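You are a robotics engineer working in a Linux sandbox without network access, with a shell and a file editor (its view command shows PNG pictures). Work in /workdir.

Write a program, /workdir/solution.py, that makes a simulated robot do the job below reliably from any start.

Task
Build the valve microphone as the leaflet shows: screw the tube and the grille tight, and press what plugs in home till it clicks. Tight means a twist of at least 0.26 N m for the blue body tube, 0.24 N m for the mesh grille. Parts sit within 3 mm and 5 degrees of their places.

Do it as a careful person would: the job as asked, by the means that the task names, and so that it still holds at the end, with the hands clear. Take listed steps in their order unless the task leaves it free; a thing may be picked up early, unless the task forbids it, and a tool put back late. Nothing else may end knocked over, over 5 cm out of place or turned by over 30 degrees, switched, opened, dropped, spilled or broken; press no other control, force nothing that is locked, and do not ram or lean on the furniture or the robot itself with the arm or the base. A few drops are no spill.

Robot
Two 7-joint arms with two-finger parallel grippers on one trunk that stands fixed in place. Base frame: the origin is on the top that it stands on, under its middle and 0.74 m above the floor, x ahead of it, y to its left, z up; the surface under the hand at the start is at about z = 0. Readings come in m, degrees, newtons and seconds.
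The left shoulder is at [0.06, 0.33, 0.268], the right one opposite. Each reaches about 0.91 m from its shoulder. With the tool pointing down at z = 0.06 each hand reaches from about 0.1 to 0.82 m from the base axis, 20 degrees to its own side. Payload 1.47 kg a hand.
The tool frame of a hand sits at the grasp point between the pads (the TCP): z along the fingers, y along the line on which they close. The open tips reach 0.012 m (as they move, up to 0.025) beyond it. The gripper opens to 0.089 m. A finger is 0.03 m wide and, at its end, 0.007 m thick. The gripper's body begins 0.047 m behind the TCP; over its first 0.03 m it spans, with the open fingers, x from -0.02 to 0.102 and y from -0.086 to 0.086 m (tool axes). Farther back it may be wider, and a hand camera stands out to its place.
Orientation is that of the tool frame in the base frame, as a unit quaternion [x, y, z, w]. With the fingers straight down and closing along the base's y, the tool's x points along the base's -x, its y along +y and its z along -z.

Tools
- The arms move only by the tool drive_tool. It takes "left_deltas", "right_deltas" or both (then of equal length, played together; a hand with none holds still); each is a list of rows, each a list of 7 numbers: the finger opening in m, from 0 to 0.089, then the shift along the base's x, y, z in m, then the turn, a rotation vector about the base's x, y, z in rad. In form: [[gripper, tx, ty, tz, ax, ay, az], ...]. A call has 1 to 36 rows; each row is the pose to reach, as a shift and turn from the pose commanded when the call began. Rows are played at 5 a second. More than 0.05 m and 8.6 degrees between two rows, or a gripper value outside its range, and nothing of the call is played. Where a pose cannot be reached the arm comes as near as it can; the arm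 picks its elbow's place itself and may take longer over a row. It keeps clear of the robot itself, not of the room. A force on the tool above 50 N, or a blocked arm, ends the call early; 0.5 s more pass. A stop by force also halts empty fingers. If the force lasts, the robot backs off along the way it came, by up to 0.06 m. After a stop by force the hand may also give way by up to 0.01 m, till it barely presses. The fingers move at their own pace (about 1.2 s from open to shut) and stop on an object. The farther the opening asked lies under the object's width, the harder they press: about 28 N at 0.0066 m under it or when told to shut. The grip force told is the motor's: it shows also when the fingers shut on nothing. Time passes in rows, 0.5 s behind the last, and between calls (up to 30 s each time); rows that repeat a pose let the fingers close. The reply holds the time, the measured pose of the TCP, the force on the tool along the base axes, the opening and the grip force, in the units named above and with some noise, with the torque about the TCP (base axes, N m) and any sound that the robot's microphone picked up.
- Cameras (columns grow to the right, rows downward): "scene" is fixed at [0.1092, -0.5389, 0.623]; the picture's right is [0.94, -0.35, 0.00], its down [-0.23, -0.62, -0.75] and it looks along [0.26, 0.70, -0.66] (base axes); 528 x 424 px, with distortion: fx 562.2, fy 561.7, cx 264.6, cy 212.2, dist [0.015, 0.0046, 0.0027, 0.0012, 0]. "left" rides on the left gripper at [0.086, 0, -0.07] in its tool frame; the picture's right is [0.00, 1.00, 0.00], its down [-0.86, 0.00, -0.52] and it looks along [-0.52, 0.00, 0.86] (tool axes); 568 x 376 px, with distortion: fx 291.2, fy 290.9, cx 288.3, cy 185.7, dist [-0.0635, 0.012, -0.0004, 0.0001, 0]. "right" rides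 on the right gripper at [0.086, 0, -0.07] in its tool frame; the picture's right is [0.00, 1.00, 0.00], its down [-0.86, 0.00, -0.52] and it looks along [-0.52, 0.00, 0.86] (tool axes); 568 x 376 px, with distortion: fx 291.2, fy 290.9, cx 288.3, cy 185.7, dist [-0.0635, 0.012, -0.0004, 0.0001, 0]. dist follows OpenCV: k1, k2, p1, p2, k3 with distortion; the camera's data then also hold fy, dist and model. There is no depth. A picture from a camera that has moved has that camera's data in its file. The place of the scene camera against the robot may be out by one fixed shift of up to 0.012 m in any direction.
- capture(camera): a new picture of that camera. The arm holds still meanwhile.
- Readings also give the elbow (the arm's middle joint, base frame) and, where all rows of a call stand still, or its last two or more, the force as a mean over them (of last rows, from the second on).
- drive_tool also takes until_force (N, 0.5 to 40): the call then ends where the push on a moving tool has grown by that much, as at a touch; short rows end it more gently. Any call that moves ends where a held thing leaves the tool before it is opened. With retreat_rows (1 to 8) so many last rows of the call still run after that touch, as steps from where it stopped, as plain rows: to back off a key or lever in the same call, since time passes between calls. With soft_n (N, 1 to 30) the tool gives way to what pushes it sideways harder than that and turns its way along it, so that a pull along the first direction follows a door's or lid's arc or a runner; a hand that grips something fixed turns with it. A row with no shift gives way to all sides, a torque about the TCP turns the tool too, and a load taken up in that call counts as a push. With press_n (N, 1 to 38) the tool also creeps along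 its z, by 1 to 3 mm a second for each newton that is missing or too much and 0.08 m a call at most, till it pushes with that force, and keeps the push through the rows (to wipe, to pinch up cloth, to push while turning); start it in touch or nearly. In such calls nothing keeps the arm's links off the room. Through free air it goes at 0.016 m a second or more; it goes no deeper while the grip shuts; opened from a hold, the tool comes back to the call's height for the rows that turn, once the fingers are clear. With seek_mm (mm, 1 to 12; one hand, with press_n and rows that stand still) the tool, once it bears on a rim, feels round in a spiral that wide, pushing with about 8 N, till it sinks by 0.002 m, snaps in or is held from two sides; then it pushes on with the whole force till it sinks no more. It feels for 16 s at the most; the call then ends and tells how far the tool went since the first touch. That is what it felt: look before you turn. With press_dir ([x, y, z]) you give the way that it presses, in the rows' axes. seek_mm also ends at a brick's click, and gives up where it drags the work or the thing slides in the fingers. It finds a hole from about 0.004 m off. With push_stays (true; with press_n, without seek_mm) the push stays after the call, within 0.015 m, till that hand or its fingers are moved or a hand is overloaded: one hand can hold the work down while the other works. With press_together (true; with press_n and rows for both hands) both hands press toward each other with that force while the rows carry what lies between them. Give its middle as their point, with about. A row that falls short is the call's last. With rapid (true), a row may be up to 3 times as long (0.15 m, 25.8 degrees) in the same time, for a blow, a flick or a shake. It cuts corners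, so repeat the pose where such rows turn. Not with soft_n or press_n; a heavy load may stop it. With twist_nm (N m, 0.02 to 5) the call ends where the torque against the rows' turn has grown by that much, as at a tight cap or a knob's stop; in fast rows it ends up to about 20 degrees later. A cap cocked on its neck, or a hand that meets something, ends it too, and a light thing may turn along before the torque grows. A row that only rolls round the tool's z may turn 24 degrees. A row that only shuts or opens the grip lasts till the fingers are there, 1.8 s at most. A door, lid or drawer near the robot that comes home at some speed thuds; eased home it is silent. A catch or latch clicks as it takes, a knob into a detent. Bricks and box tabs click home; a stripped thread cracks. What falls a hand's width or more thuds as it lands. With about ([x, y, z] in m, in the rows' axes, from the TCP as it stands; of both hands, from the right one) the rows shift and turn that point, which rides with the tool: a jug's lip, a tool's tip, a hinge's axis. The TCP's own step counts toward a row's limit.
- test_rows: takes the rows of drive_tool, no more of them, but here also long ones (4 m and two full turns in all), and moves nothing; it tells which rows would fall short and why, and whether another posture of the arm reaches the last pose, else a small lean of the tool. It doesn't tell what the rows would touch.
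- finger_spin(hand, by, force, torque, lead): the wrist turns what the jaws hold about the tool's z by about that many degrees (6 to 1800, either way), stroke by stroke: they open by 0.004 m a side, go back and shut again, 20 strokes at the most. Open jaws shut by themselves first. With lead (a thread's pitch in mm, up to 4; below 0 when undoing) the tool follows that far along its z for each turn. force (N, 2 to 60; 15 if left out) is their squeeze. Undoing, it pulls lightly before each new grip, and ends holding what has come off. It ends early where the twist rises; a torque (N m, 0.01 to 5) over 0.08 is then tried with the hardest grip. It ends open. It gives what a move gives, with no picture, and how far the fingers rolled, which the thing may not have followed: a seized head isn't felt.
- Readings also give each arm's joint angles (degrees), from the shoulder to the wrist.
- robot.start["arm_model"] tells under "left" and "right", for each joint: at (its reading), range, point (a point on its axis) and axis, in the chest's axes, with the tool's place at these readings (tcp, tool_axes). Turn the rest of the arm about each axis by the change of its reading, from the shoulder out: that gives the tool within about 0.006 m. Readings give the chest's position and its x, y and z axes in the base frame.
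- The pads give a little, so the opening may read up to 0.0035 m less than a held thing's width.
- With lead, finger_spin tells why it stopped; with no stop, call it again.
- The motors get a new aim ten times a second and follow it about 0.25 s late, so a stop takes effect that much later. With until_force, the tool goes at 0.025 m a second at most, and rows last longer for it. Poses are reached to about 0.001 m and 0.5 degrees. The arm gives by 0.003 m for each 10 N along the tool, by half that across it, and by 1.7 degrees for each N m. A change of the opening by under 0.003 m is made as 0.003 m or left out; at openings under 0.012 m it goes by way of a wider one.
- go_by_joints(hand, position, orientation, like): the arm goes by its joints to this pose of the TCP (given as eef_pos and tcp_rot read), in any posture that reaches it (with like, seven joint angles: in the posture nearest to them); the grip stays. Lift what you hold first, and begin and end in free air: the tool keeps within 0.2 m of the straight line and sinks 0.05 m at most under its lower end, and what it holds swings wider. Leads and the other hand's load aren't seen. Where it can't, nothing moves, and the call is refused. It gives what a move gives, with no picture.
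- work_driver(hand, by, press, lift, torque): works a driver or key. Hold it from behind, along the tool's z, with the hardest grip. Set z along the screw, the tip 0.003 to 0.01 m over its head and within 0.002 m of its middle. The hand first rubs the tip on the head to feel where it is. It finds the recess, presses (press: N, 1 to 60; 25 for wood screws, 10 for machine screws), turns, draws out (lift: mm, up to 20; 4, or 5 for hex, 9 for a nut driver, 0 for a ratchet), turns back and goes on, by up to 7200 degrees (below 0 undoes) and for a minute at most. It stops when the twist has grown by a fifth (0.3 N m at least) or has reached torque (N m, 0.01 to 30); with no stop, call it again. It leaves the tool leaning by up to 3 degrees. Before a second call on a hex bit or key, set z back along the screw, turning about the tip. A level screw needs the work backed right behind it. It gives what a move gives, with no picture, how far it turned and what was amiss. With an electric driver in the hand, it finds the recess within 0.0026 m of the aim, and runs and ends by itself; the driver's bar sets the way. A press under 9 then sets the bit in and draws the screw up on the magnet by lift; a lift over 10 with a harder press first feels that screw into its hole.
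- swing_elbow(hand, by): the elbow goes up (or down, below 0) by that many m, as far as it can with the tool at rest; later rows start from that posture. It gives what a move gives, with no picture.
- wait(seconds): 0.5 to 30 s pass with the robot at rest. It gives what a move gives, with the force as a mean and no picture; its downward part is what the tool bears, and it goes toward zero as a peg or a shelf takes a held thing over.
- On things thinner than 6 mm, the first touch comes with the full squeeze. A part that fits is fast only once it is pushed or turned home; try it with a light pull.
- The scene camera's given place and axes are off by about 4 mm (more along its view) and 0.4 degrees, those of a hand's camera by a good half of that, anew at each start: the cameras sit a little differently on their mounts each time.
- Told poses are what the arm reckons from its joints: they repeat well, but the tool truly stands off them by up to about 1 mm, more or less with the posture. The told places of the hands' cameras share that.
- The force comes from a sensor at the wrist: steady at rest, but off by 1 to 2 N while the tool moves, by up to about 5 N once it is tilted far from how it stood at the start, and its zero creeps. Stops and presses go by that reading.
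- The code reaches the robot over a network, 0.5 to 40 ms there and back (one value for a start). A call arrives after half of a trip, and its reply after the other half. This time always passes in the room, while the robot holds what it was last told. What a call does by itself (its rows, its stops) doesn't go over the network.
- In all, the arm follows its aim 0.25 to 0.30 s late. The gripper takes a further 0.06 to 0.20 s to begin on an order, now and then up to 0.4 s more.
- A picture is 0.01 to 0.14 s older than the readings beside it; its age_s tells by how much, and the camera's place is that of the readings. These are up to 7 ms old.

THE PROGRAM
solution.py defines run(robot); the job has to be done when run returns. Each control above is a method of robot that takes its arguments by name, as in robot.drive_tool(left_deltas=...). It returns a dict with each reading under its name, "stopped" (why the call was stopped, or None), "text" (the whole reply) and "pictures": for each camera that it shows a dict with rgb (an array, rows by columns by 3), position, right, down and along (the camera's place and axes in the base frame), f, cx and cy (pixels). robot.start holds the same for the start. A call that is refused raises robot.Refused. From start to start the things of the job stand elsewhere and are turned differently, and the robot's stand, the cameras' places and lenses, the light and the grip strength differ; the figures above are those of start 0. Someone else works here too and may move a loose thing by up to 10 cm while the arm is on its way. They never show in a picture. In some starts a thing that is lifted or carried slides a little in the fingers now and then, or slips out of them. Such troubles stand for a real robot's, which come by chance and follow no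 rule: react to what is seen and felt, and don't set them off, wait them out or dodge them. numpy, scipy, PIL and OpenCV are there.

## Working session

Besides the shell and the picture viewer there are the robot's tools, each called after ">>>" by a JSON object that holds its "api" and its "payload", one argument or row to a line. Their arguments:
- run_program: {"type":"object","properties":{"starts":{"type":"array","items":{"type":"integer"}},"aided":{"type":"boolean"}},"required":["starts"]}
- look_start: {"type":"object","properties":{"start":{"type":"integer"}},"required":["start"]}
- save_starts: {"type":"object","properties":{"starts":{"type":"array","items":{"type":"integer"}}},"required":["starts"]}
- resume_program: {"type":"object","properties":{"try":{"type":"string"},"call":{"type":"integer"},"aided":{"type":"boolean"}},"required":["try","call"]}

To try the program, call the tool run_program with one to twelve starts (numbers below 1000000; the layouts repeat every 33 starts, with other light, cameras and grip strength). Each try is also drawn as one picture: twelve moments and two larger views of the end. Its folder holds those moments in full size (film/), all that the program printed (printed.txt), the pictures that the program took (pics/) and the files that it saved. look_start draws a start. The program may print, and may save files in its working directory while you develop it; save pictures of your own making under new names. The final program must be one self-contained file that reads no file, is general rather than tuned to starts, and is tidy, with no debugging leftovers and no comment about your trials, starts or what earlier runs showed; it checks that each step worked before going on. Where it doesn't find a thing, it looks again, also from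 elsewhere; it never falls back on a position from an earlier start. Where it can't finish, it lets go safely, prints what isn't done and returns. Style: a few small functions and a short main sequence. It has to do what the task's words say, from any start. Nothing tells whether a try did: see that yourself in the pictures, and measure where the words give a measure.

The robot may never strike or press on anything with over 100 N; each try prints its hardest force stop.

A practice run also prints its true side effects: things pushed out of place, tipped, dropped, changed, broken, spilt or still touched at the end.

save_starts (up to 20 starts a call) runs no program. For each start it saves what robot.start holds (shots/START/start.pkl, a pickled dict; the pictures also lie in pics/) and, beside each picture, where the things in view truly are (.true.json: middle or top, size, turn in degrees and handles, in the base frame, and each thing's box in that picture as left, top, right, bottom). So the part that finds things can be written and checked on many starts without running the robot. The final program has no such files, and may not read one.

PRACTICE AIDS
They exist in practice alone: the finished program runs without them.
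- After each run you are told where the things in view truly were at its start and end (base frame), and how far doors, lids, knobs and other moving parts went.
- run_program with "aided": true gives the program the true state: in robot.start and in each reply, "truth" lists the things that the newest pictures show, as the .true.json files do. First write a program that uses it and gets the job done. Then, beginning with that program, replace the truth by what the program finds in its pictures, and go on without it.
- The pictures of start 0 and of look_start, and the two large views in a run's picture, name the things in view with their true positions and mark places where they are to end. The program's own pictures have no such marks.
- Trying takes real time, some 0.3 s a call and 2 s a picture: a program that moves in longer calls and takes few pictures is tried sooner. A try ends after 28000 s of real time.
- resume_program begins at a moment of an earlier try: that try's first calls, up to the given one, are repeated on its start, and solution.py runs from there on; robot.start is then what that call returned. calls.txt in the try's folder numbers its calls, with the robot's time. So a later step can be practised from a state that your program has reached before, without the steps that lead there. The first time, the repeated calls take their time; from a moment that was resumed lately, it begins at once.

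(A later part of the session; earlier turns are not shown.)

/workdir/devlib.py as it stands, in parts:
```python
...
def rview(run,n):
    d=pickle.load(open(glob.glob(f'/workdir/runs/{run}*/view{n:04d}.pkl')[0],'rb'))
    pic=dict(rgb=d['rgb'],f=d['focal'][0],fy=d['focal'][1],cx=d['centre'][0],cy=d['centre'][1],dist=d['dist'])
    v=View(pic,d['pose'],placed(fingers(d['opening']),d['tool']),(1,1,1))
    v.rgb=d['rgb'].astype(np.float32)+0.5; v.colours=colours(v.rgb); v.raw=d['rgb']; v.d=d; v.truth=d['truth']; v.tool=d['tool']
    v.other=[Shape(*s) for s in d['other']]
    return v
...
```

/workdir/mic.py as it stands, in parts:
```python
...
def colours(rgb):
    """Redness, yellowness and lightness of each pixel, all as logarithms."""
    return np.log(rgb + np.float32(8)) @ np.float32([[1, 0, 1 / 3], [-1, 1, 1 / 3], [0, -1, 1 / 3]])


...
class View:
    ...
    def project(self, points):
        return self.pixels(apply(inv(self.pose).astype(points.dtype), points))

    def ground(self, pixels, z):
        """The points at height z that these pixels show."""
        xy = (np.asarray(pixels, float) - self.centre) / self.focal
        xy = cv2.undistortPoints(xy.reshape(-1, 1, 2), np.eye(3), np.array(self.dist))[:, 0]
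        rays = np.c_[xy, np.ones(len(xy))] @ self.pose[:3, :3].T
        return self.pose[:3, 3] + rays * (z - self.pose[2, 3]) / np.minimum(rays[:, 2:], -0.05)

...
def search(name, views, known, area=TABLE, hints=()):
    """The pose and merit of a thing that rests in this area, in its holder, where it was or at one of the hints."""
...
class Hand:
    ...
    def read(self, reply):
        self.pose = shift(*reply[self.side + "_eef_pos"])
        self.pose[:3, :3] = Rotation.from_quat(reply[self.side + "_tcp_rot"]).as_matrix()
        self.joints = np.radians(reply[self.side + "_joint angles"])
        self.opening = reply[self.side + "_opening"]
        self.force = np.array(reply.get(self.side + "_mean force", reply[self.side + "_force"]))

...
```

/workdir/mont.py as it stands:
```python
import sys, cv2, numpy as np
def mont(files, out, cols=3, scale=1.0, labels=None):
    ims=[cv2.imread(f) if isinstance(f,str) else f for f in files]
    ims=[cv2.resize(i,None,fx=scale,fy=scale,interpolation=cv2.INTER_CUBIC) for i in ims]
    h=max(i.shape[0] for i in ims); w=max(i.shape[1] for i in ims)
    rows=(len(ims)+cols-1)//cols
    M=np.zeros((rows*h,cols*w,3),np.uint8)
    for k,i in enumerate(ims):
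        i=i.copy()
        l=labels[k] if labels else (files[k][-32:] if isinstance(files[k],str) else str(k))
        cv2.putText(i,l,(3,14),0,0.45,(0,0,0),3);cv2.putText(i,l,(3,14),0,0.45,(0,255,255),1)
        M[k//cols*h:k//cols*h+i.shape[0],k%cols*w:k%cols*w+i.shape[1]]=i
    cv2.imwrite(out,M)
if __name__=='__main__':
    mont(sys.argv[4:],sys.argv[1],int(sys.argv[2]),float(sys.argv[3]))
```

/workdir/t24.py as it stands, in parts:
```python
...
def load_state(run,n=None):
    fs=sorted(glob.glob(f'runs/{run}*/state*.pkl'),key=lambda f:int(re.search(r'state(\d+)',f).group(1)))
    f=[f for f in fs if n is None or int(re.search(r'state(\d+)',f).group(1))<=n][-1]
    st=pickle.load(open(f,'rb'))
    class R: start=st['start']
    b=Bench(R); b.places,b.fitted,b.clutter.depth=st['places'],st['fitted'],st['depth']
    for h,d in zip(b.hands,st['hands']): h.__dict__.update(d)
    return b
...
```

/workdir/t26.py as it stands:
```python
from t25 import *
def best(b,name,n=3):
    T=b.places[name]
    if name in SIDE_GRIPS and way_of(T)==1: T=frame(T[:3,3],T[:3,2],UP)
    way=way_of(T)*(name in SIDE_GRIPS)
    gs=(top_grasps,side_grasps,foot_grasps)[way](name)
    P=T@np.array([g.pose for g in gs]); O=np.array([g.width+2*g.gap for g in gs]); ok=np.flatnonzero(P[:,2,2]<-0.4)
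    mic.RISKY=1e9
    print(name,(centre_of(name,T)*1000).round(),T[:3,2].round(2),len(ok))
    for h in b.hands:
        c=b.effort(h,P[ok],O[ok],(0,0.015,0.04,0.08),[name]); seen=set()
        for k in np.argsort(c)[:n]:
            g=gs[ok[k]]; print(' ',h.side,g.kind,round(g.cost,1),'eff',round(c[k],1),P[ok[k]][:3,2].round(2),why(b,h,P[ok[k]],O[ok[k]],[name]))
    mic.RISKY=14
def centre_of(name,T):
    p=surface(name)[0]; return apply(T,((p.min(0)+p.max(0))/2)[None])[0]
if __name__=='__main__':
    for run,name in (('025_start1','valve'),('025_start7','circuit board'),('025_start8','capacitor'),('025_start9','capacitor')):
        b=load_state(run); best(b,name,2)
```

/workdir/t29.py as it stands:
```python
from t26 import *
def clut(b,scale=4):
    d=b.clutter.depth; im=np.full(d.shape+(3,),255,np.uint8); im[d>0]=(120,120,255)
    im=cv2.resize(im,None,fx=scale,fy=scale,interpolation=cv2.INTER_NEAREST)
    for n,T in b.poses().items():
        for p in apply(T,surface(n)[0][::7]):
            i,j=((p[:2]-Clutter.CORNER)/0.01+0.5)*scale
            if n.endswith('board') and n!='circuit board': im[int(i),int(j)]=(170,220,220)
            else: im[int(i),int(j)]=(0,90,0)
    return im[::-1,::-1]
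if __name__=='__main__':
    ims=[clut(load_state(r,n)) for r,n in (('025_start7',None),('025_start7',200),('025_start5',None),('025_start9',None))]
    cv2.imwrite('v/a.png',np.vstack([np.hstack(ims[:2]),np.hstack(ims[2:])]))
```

>>> {"api": "run_program", "payload": {
  "starts": [1,3,4,7,8,9],
  "aided": true
}}

```text
start 1: the program ran to its end; ended at 779 s after 471 calls; force stops 0; side effects: mk board is still touched; picture: runs/029_start1/film.png
truly, at the start (base frame, m): microphone base middle [0.364, 0.062, 0.042], turned 3.0 degrees; rubber ring middle [0.421, 0.279, 0.011], turned 2.0 degrees; brass ring middle [0.259, -0.096, 0.013], turned -95.0 degrees; copper transformer middle [0.297, 0.257, 0.016], turned 121.0 degrees; red capacitor middle [0.405, 0.218, 0.014], turned -60.0 degrees; glass valve middle [0.258, 0.415, 0.008], turned 124.0 degrees; circuit board middle [0.336, 0.173, 0.009], turned 63.0 degrees; blue body tube middle [0.437, -0.121, 0.031], turned -74.0 degrees; gold capsule middle [0.323, -0.201, 0.015], turned -178.0 degrees; mesh grille middle [0.332, -0.382, 0.027], turned -60.0 degrees; metal post middle [0.37, -0.197, 0.072], turned -90.0 degrees; pop screen middle [0.37, -0.28, 0.062], turned -90.0 degrees; microphone leaflet middle [0.598, -0.003, 0.133], turned -91.0 degrees; purple parts board middle [0.31, -0.205, 0.017], turned -90.0 degrees; beige parts board middle [0.31, 0.285, 0.011], turned -90.0 degrees; cassette case middle [0.663, -0.304, 0.026], turned -93.0 degrees
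truly, at the end (base frame, m): microphone base middle [0.364, 0.062, 0.042], turned 3.0 degrees; rubber ring middle [0.421, 0.279, 0.011], turned 2.0 degrees; brass ring middle [0.259, -0.096, 0.013], turned -95.0 degrees; copper transformer middle [0.356, 0.073, 0.092], turned 177.0 degrees; red capacitor middle [0.372, 0.073, 0.099], turned 174.0 degrees; glass valve middle [0.364, 0.05, 0.105], turned 60.0 degrees; circuit board middle [0.316, 0.171, 0.01], turned 42.0 degrees; blue body tube middle [0.437, -0.121, 0.031], turned -74.0 degrees; gold capsule middle [0.323, -0.201, 0.015], turned -178.0 degrees; mesh grille middle [0.332, -0.382, 0.027], turned -60.0 degrees; metal post middle [0.37, -0.197, 0.072], turned -90.0 degrees; pop screen middle [0.37, -0.28, 0.062], turned -90.0 degrees; beige parts board middle [0.31, 0.285, 0.011], turned -90.0 degrees; microphone leaflet middle [0.598, -0.003, 0.133], turned -91.0 degrees; purple parts board middle [0.31, -0.205, 0.017], turned -90.0 degrees
circuit board: the fingers did not close on the circuit board as they should
circuit board: the fingers did not close on the circuit board as they should
circuit board: the fingers did not close on the circuit board as they should
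gave up on the circuit board

start 3: the program ran to its end; ended at 748 s after 454 calls; force stops 0; side effects: tee basket is still touched; picture: runs/029_start3/film.png
truly, at the start (base frame, m): microphone base middle [0.224, -0.049, 0.042], turned -34.0 degrees; rubber ring middle [0.328, 0.199, 0.013], turned -90.0 degrees; brass ring middle [0.254, -0.203, 0.013], turned -90.0 degrees; copper transformer middle [0.457, 0.247, 0.007], turned 158.0 degrees; red capacitor middle [0.234, 0.107, 0.014], turned -113.0 degrees; glass valve middle [0.261, 0.341, 0.008], turned -98.0 degrees; circuit board middle [0.424, 0.14, 0.009], turned 176.0 degrees; blue body tube middle [0.393, -0.061, 0.026], turned -130.0 degrees; gold capsule middle [0.272, -0.336, 0.015], turned 123.0 degrees; mesh grille middle [0.271, -0.496, 0.027], turned -102.0 degrees; metal post middle [0.37, -0.297, 0.072], turned -90.0 degrees; pop screen middle [0.37, -0.38, 0.062], turned -90.0 degrees; microphone leaflet middle [0.596, 0.016, 0.133], turned -88.0 degrees; beige parts board middle [0.31, 0.185, 0.011], turned -90.0 degrees; purple parts board middle [0.31, -0.305, 0.017], turned -90.0 degrees
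truly, at the end (base frame, m): microphone base middle [0.224, -0.049, 0.042], turned -34.0 degrees; rubber ring middle [0.328, 0.199, 0.013], turned -90.0 degrees; brass ring middle [0.254, -0.203, 0.013], turned -90.0 degrees; copper transformer middle [0.224, -0.036, 0.092], turned -108.0 degrees; red capacitor middle [0.237, -0.046, 0.099], turned -27.0 degrees; glass valve middle [0.217, -0.06, 0.105], turned -15.0 degrees; circuit board middle [0.424, 0.14, 0.009], turned 176.0 degrees; blue body tube middle [0.393, -0.061, 0.026], turned -130.0 degrees; gold capsule middle [0.272, -0.336, 0.015], turned 123.0 degrees; mesh grille middle [0.271, -0.496, 0.027], turned -102.0 degrees; metal post middle [0.37, -0.297, 0.072], turned -90.0 degrees; pop screen middle [0.37, -0.38, 0.062], turned -90.0 degrees; beige parts board middle [0.31, 0.185, 0.011], turned -90.0 degrees; microphone leaflet middle [0.596, 0.016, 0.133], turned -88.0 degrees; teal t-shirt middle [0.626, 0.446, 0.047], its own corners (two of the hem, then the upper outer ends) [[0.531, 0.436, 0.007], [0.636, 0.465, 0.006], [0.549, 0.313, 0.016], [0.556, 0.504, 0.005]], the middle of its top edge [0.737, 0.413, 0.008], 12% lying open; cream basket middle [0.634, 0.563, 0.04], turned -90.0 degrees
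circuit board: the left hand met something on its way
circuit board: the left arm did not get where it should
circuit board: the left arm did not get where it should
gave up on the circuit board

start 4: the program ran to its end; ended at 2156 s after 1255 calls; force stops 2, the hardest at 69 N; side effects: none; picture: runs/029_start4/film.png
truly, at the start (base frame, m): microphone base middle [0.265, 0.183, 0.042], turned -80.0 degrees; rubber ring middle [0.377, 0.498, 0.01], turned 22.0 degrees; brass ring middle [0.242, 0.024, 0.013], turned -149.0 degrees; copper transformer middle [0.171, 0.357, 0.016], turned -9.0 degrees; red capacitor middle [0.21, 0.47, 0.014], turned 59.0 degrees; glass valve middle [0.207, 0.576, 0.008], turned -167.0 degrees; circuit board middle [0.359, 0.364, 0.013], turned -167.0 degrees; blue body tube middle [0.332, 0.022, 0.035], turned 66.0 degrees; mesh grille middle [0.234, -0.23, 0.027], turned -26.0 degrees; metal post middle [0.32, -0.047, 0.072], turned -90.0 degrees; pop screen middle [0.32, -0.13, 0.062], turned -90.0 degrees; microphone leaflet middle [0.556, 0.163, 0.133], turned -91.0 degrees; teal t-shirt middle [0.564, 0.683, 0.048], its own corners (two of the hem, then the upper outer ends) [[0.47, 0.674, 0.008], [0.574, 0.702, 0.006], [0.483, 0.554, 0.016], [0.495, 0.742, 0.005]], the middle of its top edge [0.674, 0.65, 0.009], 12% lying open; beige parts board middle [0.26, 0.435, 0.011], turned -90.0 degrees; cassette case middle [0.613, -0.154, 0.026], turned -93.0 degrees; purple parts board middle [0.26, -0.055, 0.017], turned -90.0 degrees
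truly, at the end (base frame, m): microphone base middle [0.265, 0.182, 0.042], turned -81.0 degrees; rubber ring middle [0.265, 0.182, 0.065], turned 38.0 degrees; brass ring middle [0.264, 0.182, 0.152], turned -25.0 degrees; blue body tube middle [0.265, 0.182, 0.117], turned 142.0 degrees; mesh grille middle [0.265, 0.182, 0.189], turned -139.0 degrees; metal post middle [0.32, -0.047, 0.072], turned -90.0 degrees; pop screen middle [0.32, -0.13, 0.062], turned -90.0 degrees; purple parts board middle [0.26, -0.055, 0.017], turned -90.0 degrees; microphone leaflet middle [0.556, 0.163, 0.133], turned -91.0 degrees; cassette case middle [0.613, -0.154, 0.026], turned -93.0 degrees; cassette case middle [0.615, -0.15, 0.009], turned -84.0 degrees; green parts board middle [0.32, -0.12, -0.218], turned -90.0 degrees
capacitor: the right arm was stopped on its way
rubber ring: no hand can bring the rubber ring to its place
capsule: the right arm was stopped on its way
grille: the left arm found no way
post: the post is not where it was
post: the post is not where it was
post: the post is not where it was
gave up on the post

start 7: the program ran to its end; ended at 1965 s after 1211 calls; force stops 0; side effects: none; picture: runs/029_start7/film.png
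truly, at the start (base frame, m): microphone base middle [0.318, -0.038, 0.042], turned 177.0 degrees; rubber ring middle [0.303, 0.251, 0.013], turned -174.0 degrees; brass ring middle [0.233, -0.206, 0.013], turned -114.0 degrees; copper transformer middle [0.388, 0.327, 0.007], turned -73.0 degrees; red capacitor middle [0.281, 0.197, 0.014], turned -167.0 degrees; glass valve middle [0.25, 0.245, 0.037], turned -90.0 degrees; circuit board middle [0.399, 0.22, 0.01], turned 101.0 degrees; blue body tube middle [0.356, -0.147, 0.026], turned 79.0 degrees; gold capsule middle [0.328, -0.322, 0.015], turned 81.0 degrees; mesh grille middle [0.312, -0.429, 0.035], turned -174.0 degrees; metal post middle [0.37, -0.297, 0.072], turned -90.0 degrees; pop screen middle [0.37, -0.38, 0.062], turned -90.0 degrees; beige parts board middle [0.31, 0.185, 0.011], turned -90.0 degrees; microphone leaflet middle [0.556, -0.04, 0.133], turned -94.0 degrees; purple parts board middle [0.31, -0.305, 0.017], turned -90.0 degrees; teal t-shirt middle [0.614, 0.432, 0.048], its own corners (two of the hem, then the upper outer ends) [[0.52, 0.424, 0.008], [0.625, 0.451, 0.006], [0.533, 0.303, 0.016], [0.545, 0.492, 0.005]], the middle of its top edge [0.724, 0.4, 0.009], 12% lying open
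truly, at the end (base frame, m): microphone base middle [0.316, -0.035, 0.042], turned 173.0 degrees; rubber ring middle [0.316, -0.036, 0.065], turned 159.0 degrees; brass ring middle [0.317, -0.035, 0.152], turned 38.0 degrees; blue body tube middle [0.316, -0.035, 0.117], turned -76.0 degrees; mesh grille middle [0.316, -0.035, 0.189], turned 94.0 degrees; metal post middle [0.322, 0.021, 0.077], turned -7.0 degrees; pop screen middle [0.322, 0.021, 0.177], turned -6.0 degrees; yellow sock middle [0.353, 0.59, 0.021], its own corners (two of the hem, then the upper outer ends) [[0.286, 0.566, 0.005], [0.371, 0.555, 0.026], [0.366, 0.604, 0.006], [0.381, 0.649, 0.009]], the middle of its top edge [0.325, 0.622, 0.03], 32% lying open; grey basket middle [0.225, 0.672, 0.035], turned -90.0 degrees; red t-shirt middle [0.626, 0.683, 0.05], its own corners (two of the hem, then the upper outer ends) [[0.725, 0.64, 0.006], [0.692, 0.659, 0.005], [0.723, 0.723, 0.034], [0.722, 0.709, 0.008]], the middle of its top edge [0.567, 0.705, 0.083], 12% lying open
circuit board: the fingers did not close on the circuit board as they should
circuit board: the fingers did not close on the circuit board as they should
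post: no hand reaches the post
finished 1209 calls 262 s cpu

start 8: the program ran to its end; ended at 1914 s after 1146 calls; force stops 0; side effects: none; picture: runs/029_start8/film.png
truly, at the start (base frame, m): microphone base middle [0.33, 0.06, 0.042], turned 90.0 degrees; rubber ring middle [0.349, 0.297, 0.013], turned 113.0 degrees; brass ring middle [0.309, -0.129, 0.013], turned -151.0 degrees; copper transformer middle [0.361, 0.192, 0.016], turned 47.0 degrees; red capacitor middle [0.264, 0.429, 0.006], turned 130.0 degrees; glass valve middle [0.258, 0.355, 0.037], turned -92.0 degrees; circuit board middle [0.277, 0.252, 0.016], turned 11.0 degrees; blue body tube middle [0.404, -0.116, 0.035], turned -114.0 degrees; gold capsule middle [0.347, -0.242, 0.015], turned -57.0 degrees; mesh grille middle [0.33, -0.327, 0.035], turned -158.0 degrees; metal post middle [0.39, -0.192, 0.072], turned -84.0 degrees; pop screen middle [0.399, -0.275, 0.062], turned -84.0 degrees; microphone leaflet middle [0.606, 0.062, 0.133], turned -93.0 degrees; purple parts board middle [0.331, -0.206, 0.017], turned -84.0 degrees; beige parts board middle [0.316, 0.293, 0.011], turned -92.0 degrees; cassette case middle [0.663, -0.304, 0.026], turned -93.0 degrees
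truly, at the end (base frame, m): microphone base middle [0.329, 0.06, 0.042], turned 86.0 degrees; rubber ring middle [0.328, 0.06, 0.065], turned -156.0 degrees; brass ring middle [0.33, 0.061, 0.152], turned -39.0 degrees; blue body tube middle [0.329, 0.06, 0.117], turned 16.0 degrees; mesh grille middle [0.329, 0.06, 0.189], turned -32.0 degrees; metal post middle [0.385, 0.056, 0.077], turned -95.0 degrees; pop screen middle [0.385, 0.056, 0.177], turned -94.0 degrees; grey basket middle [0.225, 0.772, 0.035], turned -90.0 degrees; cream basket middle [0.622, 0.65, 0.04], turned -90.0 degrees; teal t-shirt middle [0.614, 0.533, 0.048], its own corners (two of the hem, then the upper outer ends) [[0.52, 0.524, 0.008], [0.624, 0.552, 0.006], [0.533, 0.404, 0.016], [0.545, 0.592, 0.005]], the middle of its top edge [0.724, 0.5, 0.009], 12% lying open
tube: the right hand met something on its way
grille: the grille is not where it was
post: no hand reaches the post
post: the post is not where it was
finished 1146 calls 298 s cpu

start 9: the program ran to its end; ended at 530 s after 291 calls; force stops 0; side effects: none; picture: runs/029_start9/film.png
truly, at the start (base frame, m): microphone base middle [0.279, -0.06, 0.042], turned 97.0 degrees; rubber ring middle [0.306, 0.235, 0.013], turned 71.0 degrees; brass ring middle [0.239, -0.206, 0.013], turned -90.0 degrees; red capacitor middle [0.424, 0.292, 0.006], turned 106.0 degrees; glass valve middle [0.25, 0.245, 0.037], turned -90.0 degrees; circuit board middle [0.23, 0.078, 0.01], turned 64.0 degrees; blue body tube middle [0.345, -0.232, 0.035], turned 71.0 degrees; gold capsule middle [0.297, -0.342, 0.015], turned -168.0 degrees; mesh grille middle [0.318, -0.463, 0.027], turned 102.0 degrees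; metal post middle [0.37, -0.297, 0.072], turned -90.0 degrees; pop screen middle [0.37, -0.38, 0.062], turned -90.0 degrees; purple parts board middle [0.31, -0.305, 0.017], turned -90.0 degrees; beige parts board middle [0.31, 0.185, 0.011], turned -90.0 degrees; microphone leaflet middle [0.573, -0.066, 0.133], turned -86.0 degrees; cassette case middle [0.663, -0.404, 0.026], turned -93.0 degrees; cassette case middle [0.665, -0.4, 0.009], turned -84.0 degrees
truly, at the end (base frame, m): microphone base middle [0.279, -0.061, 0.042], turned 97.0 degrees; rubber ring middle [0.306, 0.235, 0.013], turned 71.0 degrees; brass ring middle [0.239, -0.206, 0.013], turned -90.0 degrees; copper transformer middle [0.269, -0.069, 0.092], turned -137.0 degrees; red capacitor middle [0.5, 0.258, 0.006], turned 8.0 degrees; circuit board middle [0.23, 0.079, 0.01], turned 64.0 degrees; blue body tube middle [0.345, -0.232, 0.035], turned 71.0 degrees; gold capsule middle [0.297, -0.342, 0.015], turned -168.0 degrees; mesh grille middle [0.318, -0.463, 0.027], turned 102.0 degrees; metal post middle [0.37, -0.297, 0.072], turned -90.0 degrees; pop screen middle [0.37, -0.38, 0.062], turned -90.0 degrees; beige parts board middle [0.31, 0.185, 0.011], turned -90.0 degrees; teal t-shirt middle [0.621, 0.434, 0.048], its own corners (two of the hem, then the upper outer ends) [[0.527, 0.425, 0.007], [0.631, 0.453, 0.006], [0.543, 0.303, 0.016], [0.551, 0.493, 0.005]], the middle of its top edge [0.732, 0.403, 0.009], 12% lying open; microphone leaflet middle [0.573, -0.066, 0.133], turned -86.0 degrees; cream basket middle [0.629, 0.552, 0.04], turned -89.0 degrees; yellow sock middle [0.353, 0.59, 0.021], its own corners (two of the hem, then the upper outer ends) [[0.286, 0.566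, 0.005], [0.371, 0.555, 0.026], [0.366, 0.604, 0.006], [0.381, 0.649, 0.009]], the middle of its top edge [0.325, 0.622, 0.03], 32% lying open
capacitor: the fingers did not close on the capacitor as they should
capacitor: the fingers did not close on the capacitor as they should
capacitor: the left hand met something on its way
gave up on the capacitor
```

```bash
cd /workdir; cat > tr.py <<'E'
"""tr.py RUN [lines before] [regex] [max count] [width]: context before each trouble"""
import sys,re,glob
a=sys.argv[1:]+[None]*5
n=int(a[1] or 8); pat=a[2] or 'TROUBLE'; mx=int(a[3] or 9); w=int(a[4] or 170)
def tidy(l):
    l=re.sub(r' M=\[[^]]*\]| t=[\d.]+|drive_tool |_deltas|np\.float64|hand=|: the commanded.*|; the commanded.*|\(the readings[^)]*\)','',l); l=re.sub(r'(\d)\.(?=[\s\]])',r'\1',l); l=re.sub(r'\[\s+','[',l)
    return re.sub(r'\s+',' ',l)[:w]
for f in sorted(glob.glob(f'runs/{a[0]}*/log.txt')):
    L=[l for l in open(f).read().split('\n') if not re.search(r' capture | wait seconds=0.5|^fitting|MOVED (yel|cas|sta|grey)',l)]
    last=-1; c=0
    for i,l in enumerate(L):
        if re.search(pat,l) and c<mx:
            c+=1; print('-----',f.split('/')[1])
            for k in L[max(i-n,last+1):i+1]: print(tidy(k))
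            last=i
E
python tr.py 029_start1 11 TROUBLE 2; python tr.py 029_start7 7 "TROUBLE the fing" 2;  python tr.py 029_start9 8 TROUBLE 3
```

```text
----- 029_start1
 #342 left=3x[29 0 0 0 0 0 0] -> p=[373.6 188 106.5] F=[-0.1 -0.37 0.07] w=27.9 g=0.2 
seen circuit board 0.70 0.83 2 c=[336.8 173.3 8.8] tilt=92.7 c=[336.8 173.4 8.9] tilt=92.5 TRUE [336 173 9] tilt=93 yaw=63.0
choices circuit board ('left', (18.4), 16.58, (22, -105))
 #345 left=7x[29 5.06 -17.5 -47.07 0.02 1.41 0.46] until_force=8 -> p=[378.7 170.2 58.8] F=[-0.2 -0.1 -0.1] w=27.9 g=0.0 
seen circuit board 0.69 0.82 3 c=[336.8 173.3 8.9] tilt=92.7 c=[336.8 173.3 8.9] tilt=92.5 TRUE [336 173 9] tilt=93 yaw=63.0
choices circuit board ('left', (18.51), 16.58, (22, -105))
 #348 left=2x[29 0.86 -2.94 -8.72 -0.61 0.15 0.09] until_force=8 -> p=[379.4 167.5 50 ] F=[-0.2 -0.1 0.2] w=27.9 g=0.1 
 #349 left=11x[29 1.26 -7.36 -18.44 -0.15 0.07 0.14] until_force=5 -> p=[381.2 160.9 34.3] F=[-0.7 -0.3 1 ] w=27.9 g=0.0 stopped in row 11 (left hand): the force on the t
 #350 left=2x[29 -0.07 0.43 1.1 0 0 0 ] -> p=[381.1 161.1 35.2] F=[-0.1 -0.4 0.1] w=27.9 g=0.1 
MOVED circuit board [336 173 9] -> [332 169 12] by #351
 #351 left=3x[0 0 0 0 0 0 0] -> p=[382 161.4 37.4] F=[-0.13 1.14 3.98] w=0.0 g=21.9 
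TROUBLE the fingers did not close on the circuit board as they should
----- 029_start1
 #399 left=3x[29 0 0 0 0 0 0] -> p=[414.3 144.8 96.6] F=[-0.2 -0.22 -0.02] w=28.8 g=0.0 
seen circuit board 0.79 0.78 2 c=[331.8 169.8 9 ] tilt=92.7 c=[332.1 169.8 9.2] tilt=92.0 TRUE [331 170 9] tilt=93 yaw=52.0
choices circuit board ('left', (16.08), 15.08, (22, -60))
 #402 left=6x[29 -28.88 6.14 -39.94 -0.58 0.27 0.06] until_force=8 -> p=[385 150.8 56.4] F=[0 -0.1 0 ] w=28.8 g=0.1 
seen circuit board 0.79 0.80 3 c=[331.8 169.7 9 ] tilt=92.6 c=[331.8 169.7 9.1] tilt=91.5 TRUE [331 170 9] tilt=93 yaw=52.0
choices circuit board ('left', (15.98), 15.08, (22, -60))
 #405 left=2x[29 -5.77 0.96 -7.77 -0.11 -0.16 0.1 ] until_force=8 -> p=[379.2 151.9 48.3] F=[0.2 -0.3 0.2] w=28.8 g=0.0 
 #406 left=11x[29 -11.81 1.97 -15.39 -0.07 -0.19 0.24] until_force=5 -> p=[369.3 154.3 35.6] F=[-0.8 0.1 0.9] w=28.8 g=0.3 stopped in row 11 (left hand): the force on the
 #407 left=2x[29 0.73 -0.12 0.98 0 0 0 ] -> p=[370.6 154 36.5] F=[0 -0.1 0.3] w=28.8 g=0.0 
MOVED circuit board [331 170 9] -> [324 170 10] by #408
 #408 left=3x[0 0 0 0 0 0 0] -> p=[370.6 154 36.6] F=[0.37 0.24 0.94] w=0.0 g=23.0 
TROUBLE the fingers did not close on the circuit board as they should
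----- 029_start7
choices circuit board ('right', (4.09), 3.33, (22, 90))
 #337 right=7x[34 4.68 0.49 -50.1 -0.42 2.2 -0.02] until_force=8 -> p=[440.8 230.7 60.6] F=[-0.5 -0.5 0.4] w=34.4 g=0.0 
seen circuit board 0.72 0.73 3 c=[397.6 220.4 9.8] tilt=89.9 c=[397.2 220.5 9.5] tilt=90.2 TRUE [399 220 10] tilt=90 yaw=101.0
choices circuit board ('right', (4.09), 3.33, (22, 90))
 #340 right=3x[34 0.45 -2.01 -11.03 1.67 0.9 -0.48] until_force=8 -> p=[441.6 228.2 49.7] F=[-0.4 -0.6 0.3] w=34.4 g=0.1 
 #341 right=11x[34 -0.35 0.74 -19.82 0.29 -0.28 0.2 ] until_force=5 -> p=[441.3 229.2 29.7] F=[-0.8 -0.5 0.6] w=34.4 g=0.1 
 #342 right=3x[0 0 0 0 0 0 0] -> p=[441.5 229 29.6] F=[-0.59 -0.48 0.43] w=30.1 g=28.0 
TROUBLE the fingers did not close on the circuit board as they should
----- 029_start7
choices circuit board ('right', (4.09), 3.33, (22, 90))
 #394 right=7x[34 2.49 1.69 -50.42 -1.53 1.06 0.29] until_force=8 -> p=[440.3 229.6 60.3] F=[-0.3 -0.3 0.6] w=34.0 g=0.0 
seen circuit board 0.74 0.72 3 c=[397.5 220.2 9.6] tilt=90.1 c=[397.1 220 9.3] tilt=90.3 TRUE [400 220 10] tilt=90 yaw=102.0
choices circuit board ('right', (4.09), 3.33, (22, 90))
 #397 right=3x[34 1.1 -0.83 -10.81 1.78 1.32 -0.48] until_force=8 -> p=[441.8 228.8 49.3] F=[-0.1 -0.6 0.5] w=34.0 g=0.0 
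 #398 right=11x[34 -0.6 0.12 -19.8 0.07 -0.01 -0.02] until_force=5 -> p=[441.5 229.5 30 ] F=[-0.3 -0.7 0.7] w=34.0 g=0.0 
 #399 right=3x[0 0 0 0 0 0 0] -> p=[441.5 229.5 30.1] F=[-0.19 -0.66 0.88] w=30.1 g=28.2 
TROUBLE the fingers did not close on the circuit board as they should
----- 029_start9
seen capacitor 0.77 0.73 2 c=[423.4 291.9 4.7] tilt=91.9 c=[424.2 292 5.3] tilt=90.4 TRUE [424 292 6] tilt=90 yaw=106.0
choices capacitor ('left', (9.25), 1.89, (10.5, -78))
 #159 left=7x[22.5 -10.28 -12.41 -47.47 -1.74 -0.36 -0.21] until_force=8 -> p=[435.9 296.2 57.9] F=[0.2 0.2 -0.1] w=22.7 g=0.0 
seen capacitor 0.71 0.74 3 c=[423.8 292.1 5.1] tilt=90.4 c=[424 291.8 5.7] tilt=92.0 TRUE [424 292 6] tilt=90 yaw=106.0
choices capacitor ('left', (7.81), 1.89, (10.5, -78))
 #162 left=3x[22.5 -0.51 -3.31 -9.82 0.98 0.37 1.1 ] until_force=8 -> p=[435.9 292.7 47.8] F=[0.3 0.1 0.1] w=22.7 g=0.0 
 #163 left=11x[22.5 -4.1 -5.11 -18.49 0.31 -0.17 0.34] until_force=5 -> p=[432.9 288.5 31.6] F=[0.9 1 4.1] w=22.7 g=0.2 
 #164 left=3x[0 0 0 0 0 0 0] -> p=[436 288.8 36 ] F=[-0.82 1.18 11.44] w=0.0 g=22.1 
TROUBLE the fingers did not close on the capacitor as they should
----- 029_start9
choices capacitor ('left', (3.16), 2.26, (10.5, 78))
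 #228 left=7x[17.5 13.31 -10.82 -47.15 2.72 0.58 0.53] until_force=8 -> p=[485.6 252 57.7] F=[-0.2 -0.1 0.3] w=17.9 g=0.1 
seen capacitor 0.69 0.73 3 c=[499.2 257 5.5] tilt=88.1 c=[499.2 257.7 5.4] tilt=90.6 TRUE [500 258 6] tilt=90 yaw=8.0
choices capacitor ('left', (3.57), 2.26, (10.5, 78))
 #231 left=2x[17.5 2.82 -0.68 -9.19 -0.98 -0.37 0.38] until_force=8 -> p=[488 250.9 49.1] F=[-1.2 -0.5 0.6] w=17.6 g=0.1 
 #232 left=12x[17.5 5.82 -2.19 -19.61 -0.24 -0.06 -0.37] until_force=5 -> p=[491.3 250.4 41.2] F=[-0.1 -0.2 -0.1] w=17.9 g=0.0 stopped in row 6 (left hand): the force on 
 #233 left=2x[17.5 -0.28 0.14 0.95 0 0 0 ] -> p=[490.2 250.7 42.2] F=[0.1 -0.2 0.3] w=17.9 g=0.2 
 #234 left=3x[0 0 0 0 0 0 0] -> p=[490.2 250.7 42.2] F=[0.07 -0.15 0.19] w=0.0 g=23.0 
TROUBLE the fingers did not close on the capacitor as they should
----- 029_start9
 #284 go_by_joints left -> p=[520.6 265.4 170.4] F=[-0.2 -0.1 0.1] w=88.8 g=0.0 q=[9 4 -2 122 2 55 -20] dq=3 
 #285 go_by_joints left -> p=[510.7 257.2 170.7] F=[0 0.1 0 ] w=88.8 g=0.1 q=[11 2 -2 125 2 54 43] dq=3 
 #286 go_by_joints left -> p=[500.8 249.5 169.9] F=[0.1 -0.2 0 ] w=88.8 g=0.0 q=[12 -0 -2 128 1 52 106] dq=1 
 #287 go_by_joints left -> p=[500.7 249.7 106.1] F=[-0.1 -0.3 -0.1] w=88.8 g=0.0 q=[11 6 -2 132 2 42 106] dq=1 
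 #288 left=3x[22.5 0 0 0 0 0 0 ] -> p=[500.8 249.6 106.1] F=[-0.15 -0.17 0.11] w=22.1 g=0.2 
seen capacitor 0.77 0.78 2 c=[499.3 257.4 5.4] tilt=89.4 c=[499.1 257.8 5.4] tilt=90.6 TRUE [500 258 6] tilt=90 yaw=8.0
choices capacitor ('left', (0.53), 0.0, (10.5, 90))
 #291 left=7x[22.5 -0.31 -1.94 -50.45 1.66 0.39 -0.13] until_force=8 -> p=[501.6 249.5 94.1] F=[-0.1 -0.2 -0.2] w=22.1 g=0.1 stopped in row 3 (left hand): the force on th
TROUBLE the left hand met something on its way
```

```bash
cd /workdir; python - <<'E'
import json,glob
f=sorted(glob.glob('shots/1/pics/*scene*.true.json'))[0]
d=json.load(open(f)); d=d if isinstance(d,list) else d.get('things',d)
for t in d:
    if t['name'] in ('circuit board','microphone leaflet','cream basket'): print(t)
E
grep -n "def " devlib.py; python tr.py 029_start3 7 TROUBLE 2
```

```text
{'name': 'circuit board', 'centre': [0.336, 0.173, 0.009], 'size': [0.03, 0.012, 0.096], 'yaw': 63.0, 'tilt': 93, 'foot_top_z': [-0.001, 0.019], 'box': [176, 176, 198, 221]}
{'name': 'microphone leaflet', 'centre': [0.598, -0.003, 0.133], 'size': [0.42, 0.193, 0.265], 'yaw': -91.0, 'tilt': 0, 'foot_top_z': [0.0, 0.265], 'box': [100, 0, 337, 130]}
5:def toolpose(w,h):
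7:def campose(p):
9:def mkview(e,white=(1,1,1),mode='cam',mount=EYE):
15:def overlay(v,shapes,T,out=380,half=None,centre=None,others=(),screen=None,gamma=0.8):
26:def views(run,idx=None):
29:def extent(shapes):
31:def from_truth(name,t,shapes=None):
37:def best_from_truth(name,V,shapes=None,doubt=(1,1,1,2,2,3)):
44:def cast(s,h): return colour_cast(pickle.load(open(f'/workdir/shots/{s}/start.pkl','rb'))['pictures'][h])
48:def rview(run,n):
55:def crop(v,centre,half,out=380,gamma=0.8):
60:def view_numbers(run,pattern):
----- 029_start3
 #351 go_by_joints left -> p=[434.3 227.6 107.5] F=[0.2 -0.4 0.1] w=27.6 g=0.0 q=[5 9 -3 128 27 66 -132] dq=0 
 #352 go_by_joints left -> p=[448.3 253.2 120.2] F=[0.3 -0.7 0.1] w=27.6 g=0.1 q=[-14 17 -2 126 50 80 -132] dq=0 
 #353 go_by_joints left -> p=[450.9 253.5 76.7] F=[-2.2 -1.9 13.5] w=26.7 g=0.0 q=[-14 23 -1 126 52 76 -137] dq=1 
 #354 left=3x[34 0 0 0 0 0 0] -> p=[451.1 253.4 76.7] F=[-0.61 -0.99 2.56] w=33.6 g=0.1 
seen circuit board 0.83 0.82 2 c=[423.9 139.3 8.3] tilt=87.9 c=[424.1 139.5 8.6] tilt=88.0 TRUE [424 140 9] tilt=88 yaw=176.0
choices circuit board ('left', (12.96), 10.77, (22, -30))
 #357 left=7x[34 -12.16 -40.45 -31.22 -0.79 1.88 0.43] until_force=8 -> p=[451.4 253.4 76.5] F=[0.6 -0.8 0.5] w=33.6 g=0.0 stopped in row 2 (left hand): the force on the 
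TROUBLE the left hand met something on its way
----- 029_start3
 #399 go_by_joints left -> p=[480.8 181.6 171.4] F=[-0.1 -0.2 0.2] w=88.8 g=0.1 q=[20 1 2 125 -7 57 -149] dq=0 
 #400 go_by_joints left -> p=[441.5 208 149 ] F=[0.7 -0.4 0.1] w=88.8 g=0.0 q=[9 6 -6 125 30 71 -139] dq=6 
 #401 go_by_joints left -> p=[363.4 186.6 176.4] F=[0.6 -0.6 0.2] w=88.8 g=0.1 q=[1 9 -2 125 35 92 -119] dq=0 
 #402 go_by_joints left -> p=[307.8 175.5 240.9] F=[0.7 -0.8 0 ] w=88.8 g=0.0 q=[-1 11 -3 126 41 114 -100] dq=0 
MOVED teal t-shirt [616 433 48] -> [626 442 47] by #403
MOVED cream basket [624 550 40] -> [633 560 40] by #403
 #403 go_by_joints left -> p=[448.5 249 79.7] F=[-7.9 -9.2 20.9] w=87.3 g=0.0 q=[-12 22 -2 126 52 76 -139] dq=2 
TROUBLE the left arm did not get where it should
```

```bash
cd /workdir; cat > t31.py <<'E'
from devlib import *
import sys
def last_view(run,n):
    return max(k for k in (int(f[-8:-4]) for f in glob.glob(f'runs/{run}*/view*.pkl')) if k<=n)
def sheet(items,cols=2,scale=1):
    ims=[cv2.resize(rview(r,last_view(r,n)).raw[...,::-1],None,fx=scale,fy=scale) for r,n in items]
    while len(ims)%cols: ims.append(ims[0]*0)
    cv2.imwrite('v/a.png',np.vstack([np.hstack(ims[i:i+cols]) for i in range(0,len(ims),cols)]))
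if __name__=='__main__':
    sheet([(a.split(':')[0],int(a.split(':')[1])) for a in sys.argv[1:]])
E
python t31.py 029_start1:344 029_start9:158 029_start9:290 029_start3:445
```

```text
(no output)
```

View /workdir/v/a.png

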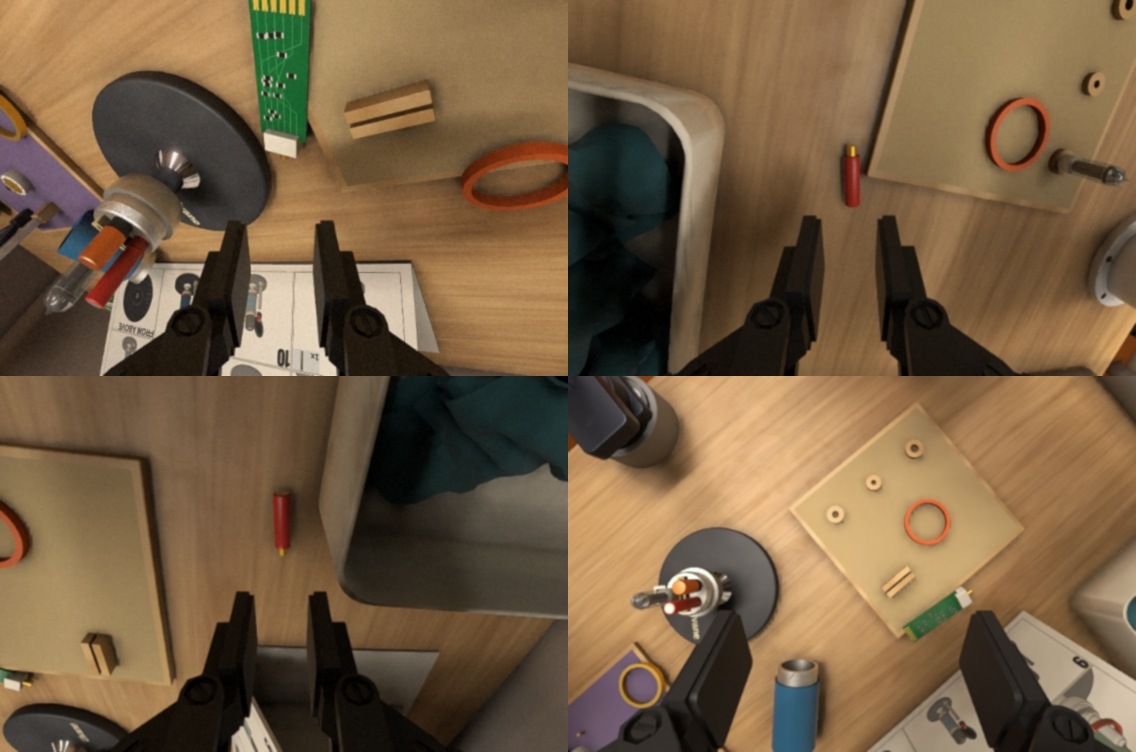

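```bash
cd /workdir; cat > t32.py <<'E'
from t29 import *
import json
seen={}
for f in glob.glob('shots/*/pics/*.true.json'):
    d=json.load(open(f)); d=d if isinstance(d,list) else d.get('things',d)
    for t in d:
        if 'size' in t: seen.setdefault(t['name'],[]).append((int(f.split('/')[1]),t))
for n,v in seen.items():
    if not any(k in n for k in ('ring','transf','capac','valve','circuit','tube','capsule','grille','post','screen','base','parts')):
        print(n,len(v),v[0][1]['size'],v[0][1]['foot_top_z'],np.array([t['centre'] for _,t in v]).min(0),np.array([t['centre'] for _,t in v]).max(0))
ims=[]
for r in ('029_start3','029_start9'):
    b=load_state(r,30); ns=sorted(int(f[-8:-4]) for f in glob.glob(f'runs/{r}/view*.pkl'))[3:5]
    for n in ns:
        v=rview(r,n); im=v.raw[...,::-1].copy()
        for p in v.project(b.clutter.cells[b.clutter.depth>0]): cv2.circle(im,(int(p[0]),int(p[1])),1,(0,0,255),-1)
        ims.append(im)
cv2.imwrite('v/a.png',np.vstack([np.hstack(ims[:2]),np.hstack(ims[2:])]))
E
python t32.py
```

```text
microphone leaflet 120 [0.42, 0.193, 0.265] [0.0, 0.265] [ 0.49 -0.13  0.13] [0.63 0.23 0.13]
cassette case 93 [0.109, 0.07, 0.017] [0.017, 0.034] [ 0.61 -0.61  0.01] [ 0.67 -0.15  0.03]
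```

View /workdir/v/a.png

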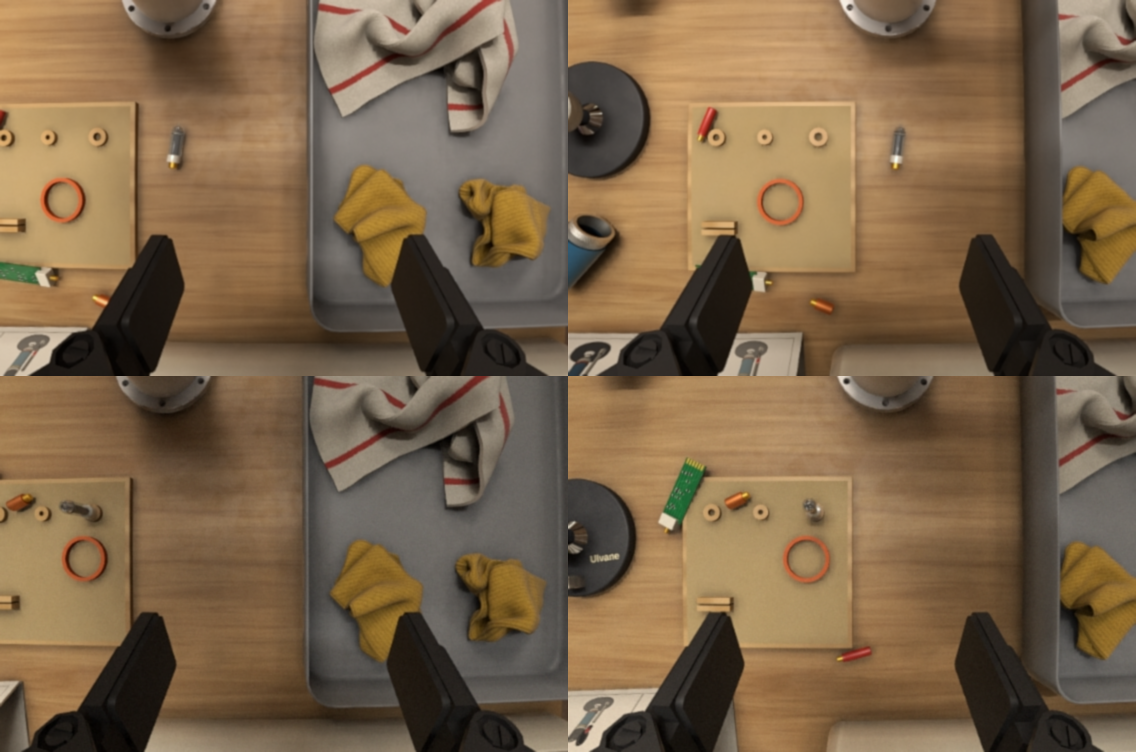

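```bash
cd /workdir; cat > t32.py <<'E'
from t29 import *
ims=[]
for r in ('029_start3','029_start9'):
    b=load_state(r,160); ns=sorted(int(f[-8:-4]) for f in glob.glob(f'runs/{r}/view*.pkl'))[4]
    v=rview(r,ns); im=v.raw[...,::-1].copy()
    for p in v.project(b.clutter.cells[b.clutter.depth>0]): cv2.circle(im,(int(p[0]),int(p[1])),1,(0,0,255),-1)
    ims.append(im[200:])
    print(r,'wall',v.colours[362:372,300:380].mean((0,1)),v.colours[362:372,300:380].std((0,1)),'wood',v.colours[310:330,330:370].mean((0,1)),v.colours[310:330,330:370].std((0,1)))
    print((v.ground([[262,347],[330,345]],0)*1000).round())
    for y in range(335,376,6): print(y,v.colours[y,300:380].mean(0).round(2),end='; ')
cv2.imwrite('v/a.png',np.hstack(ims))
E
python t32.py; grep -l '"cream basket"' runs/0*/pics/*.json shots/*/pics/*.json | head -2; python - <<'E'
import pickle,glob
for f in sorted(glob.glob('/workdir/runs/029_start9/view*.pkl'))[-1:]:
    t=pickle.load(open(f,'rb'))['truth']
    for n in t:
        if 'basket' in n: print(t[n])
E
```

```text
029_start3 wall [0.14 0.21 4.84] [0.01 0.01 0.02] wood [0.3  0.43 4.45] [0.01 0.01 0.04]
[[513. 257.   0.]
 [510. 343.   0.]]
335 [0.31 0.43 4.18]; 341 [0.28 0.41 4.14]; 347 [0.18 0.25 4.46]; 353 [0.17 0.23 4.66]; 359 [0.16 0.22 4.78]; 365 [0.14 0.21 4.84]; 371 [0.13 0.21 4.86]; 029_start9 wall [0.13 0.21 4.99] [0.01 0.01 0.02] wood [0.29 0.42 4.53] [0.01 0.01 0.04]
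[[514. 256.   0.]
 [511. 342.   0.]]
335 [0.3  0.43 4.29]; 341 [0.27 0.4  4.26]; 347 [0.17 0.25 4.58]; 353 [0.16 0.23 4.81]; 359 [0.15 0.22 4.92]; 365 [0.13 0.21 4.99]; 371 [0.12 0.21 5.01]; {'name': 'cream basket', 'centre': [0.629, 0.551, 0.04], 'size': [0.58, 0.23, 0.08], 'yaw': -89.0, 'tilt': 0, 'foot_top_z': [0.0, 0.08]}
{'name': 'grey basket', 'centre': [0.225, 0.672, 0.035], 'size': [0.34, 0.47, 0.07], 'yaw': -90.0, 'tilt': 0, 'foot_top_z': [0.0, 0.07]}
```

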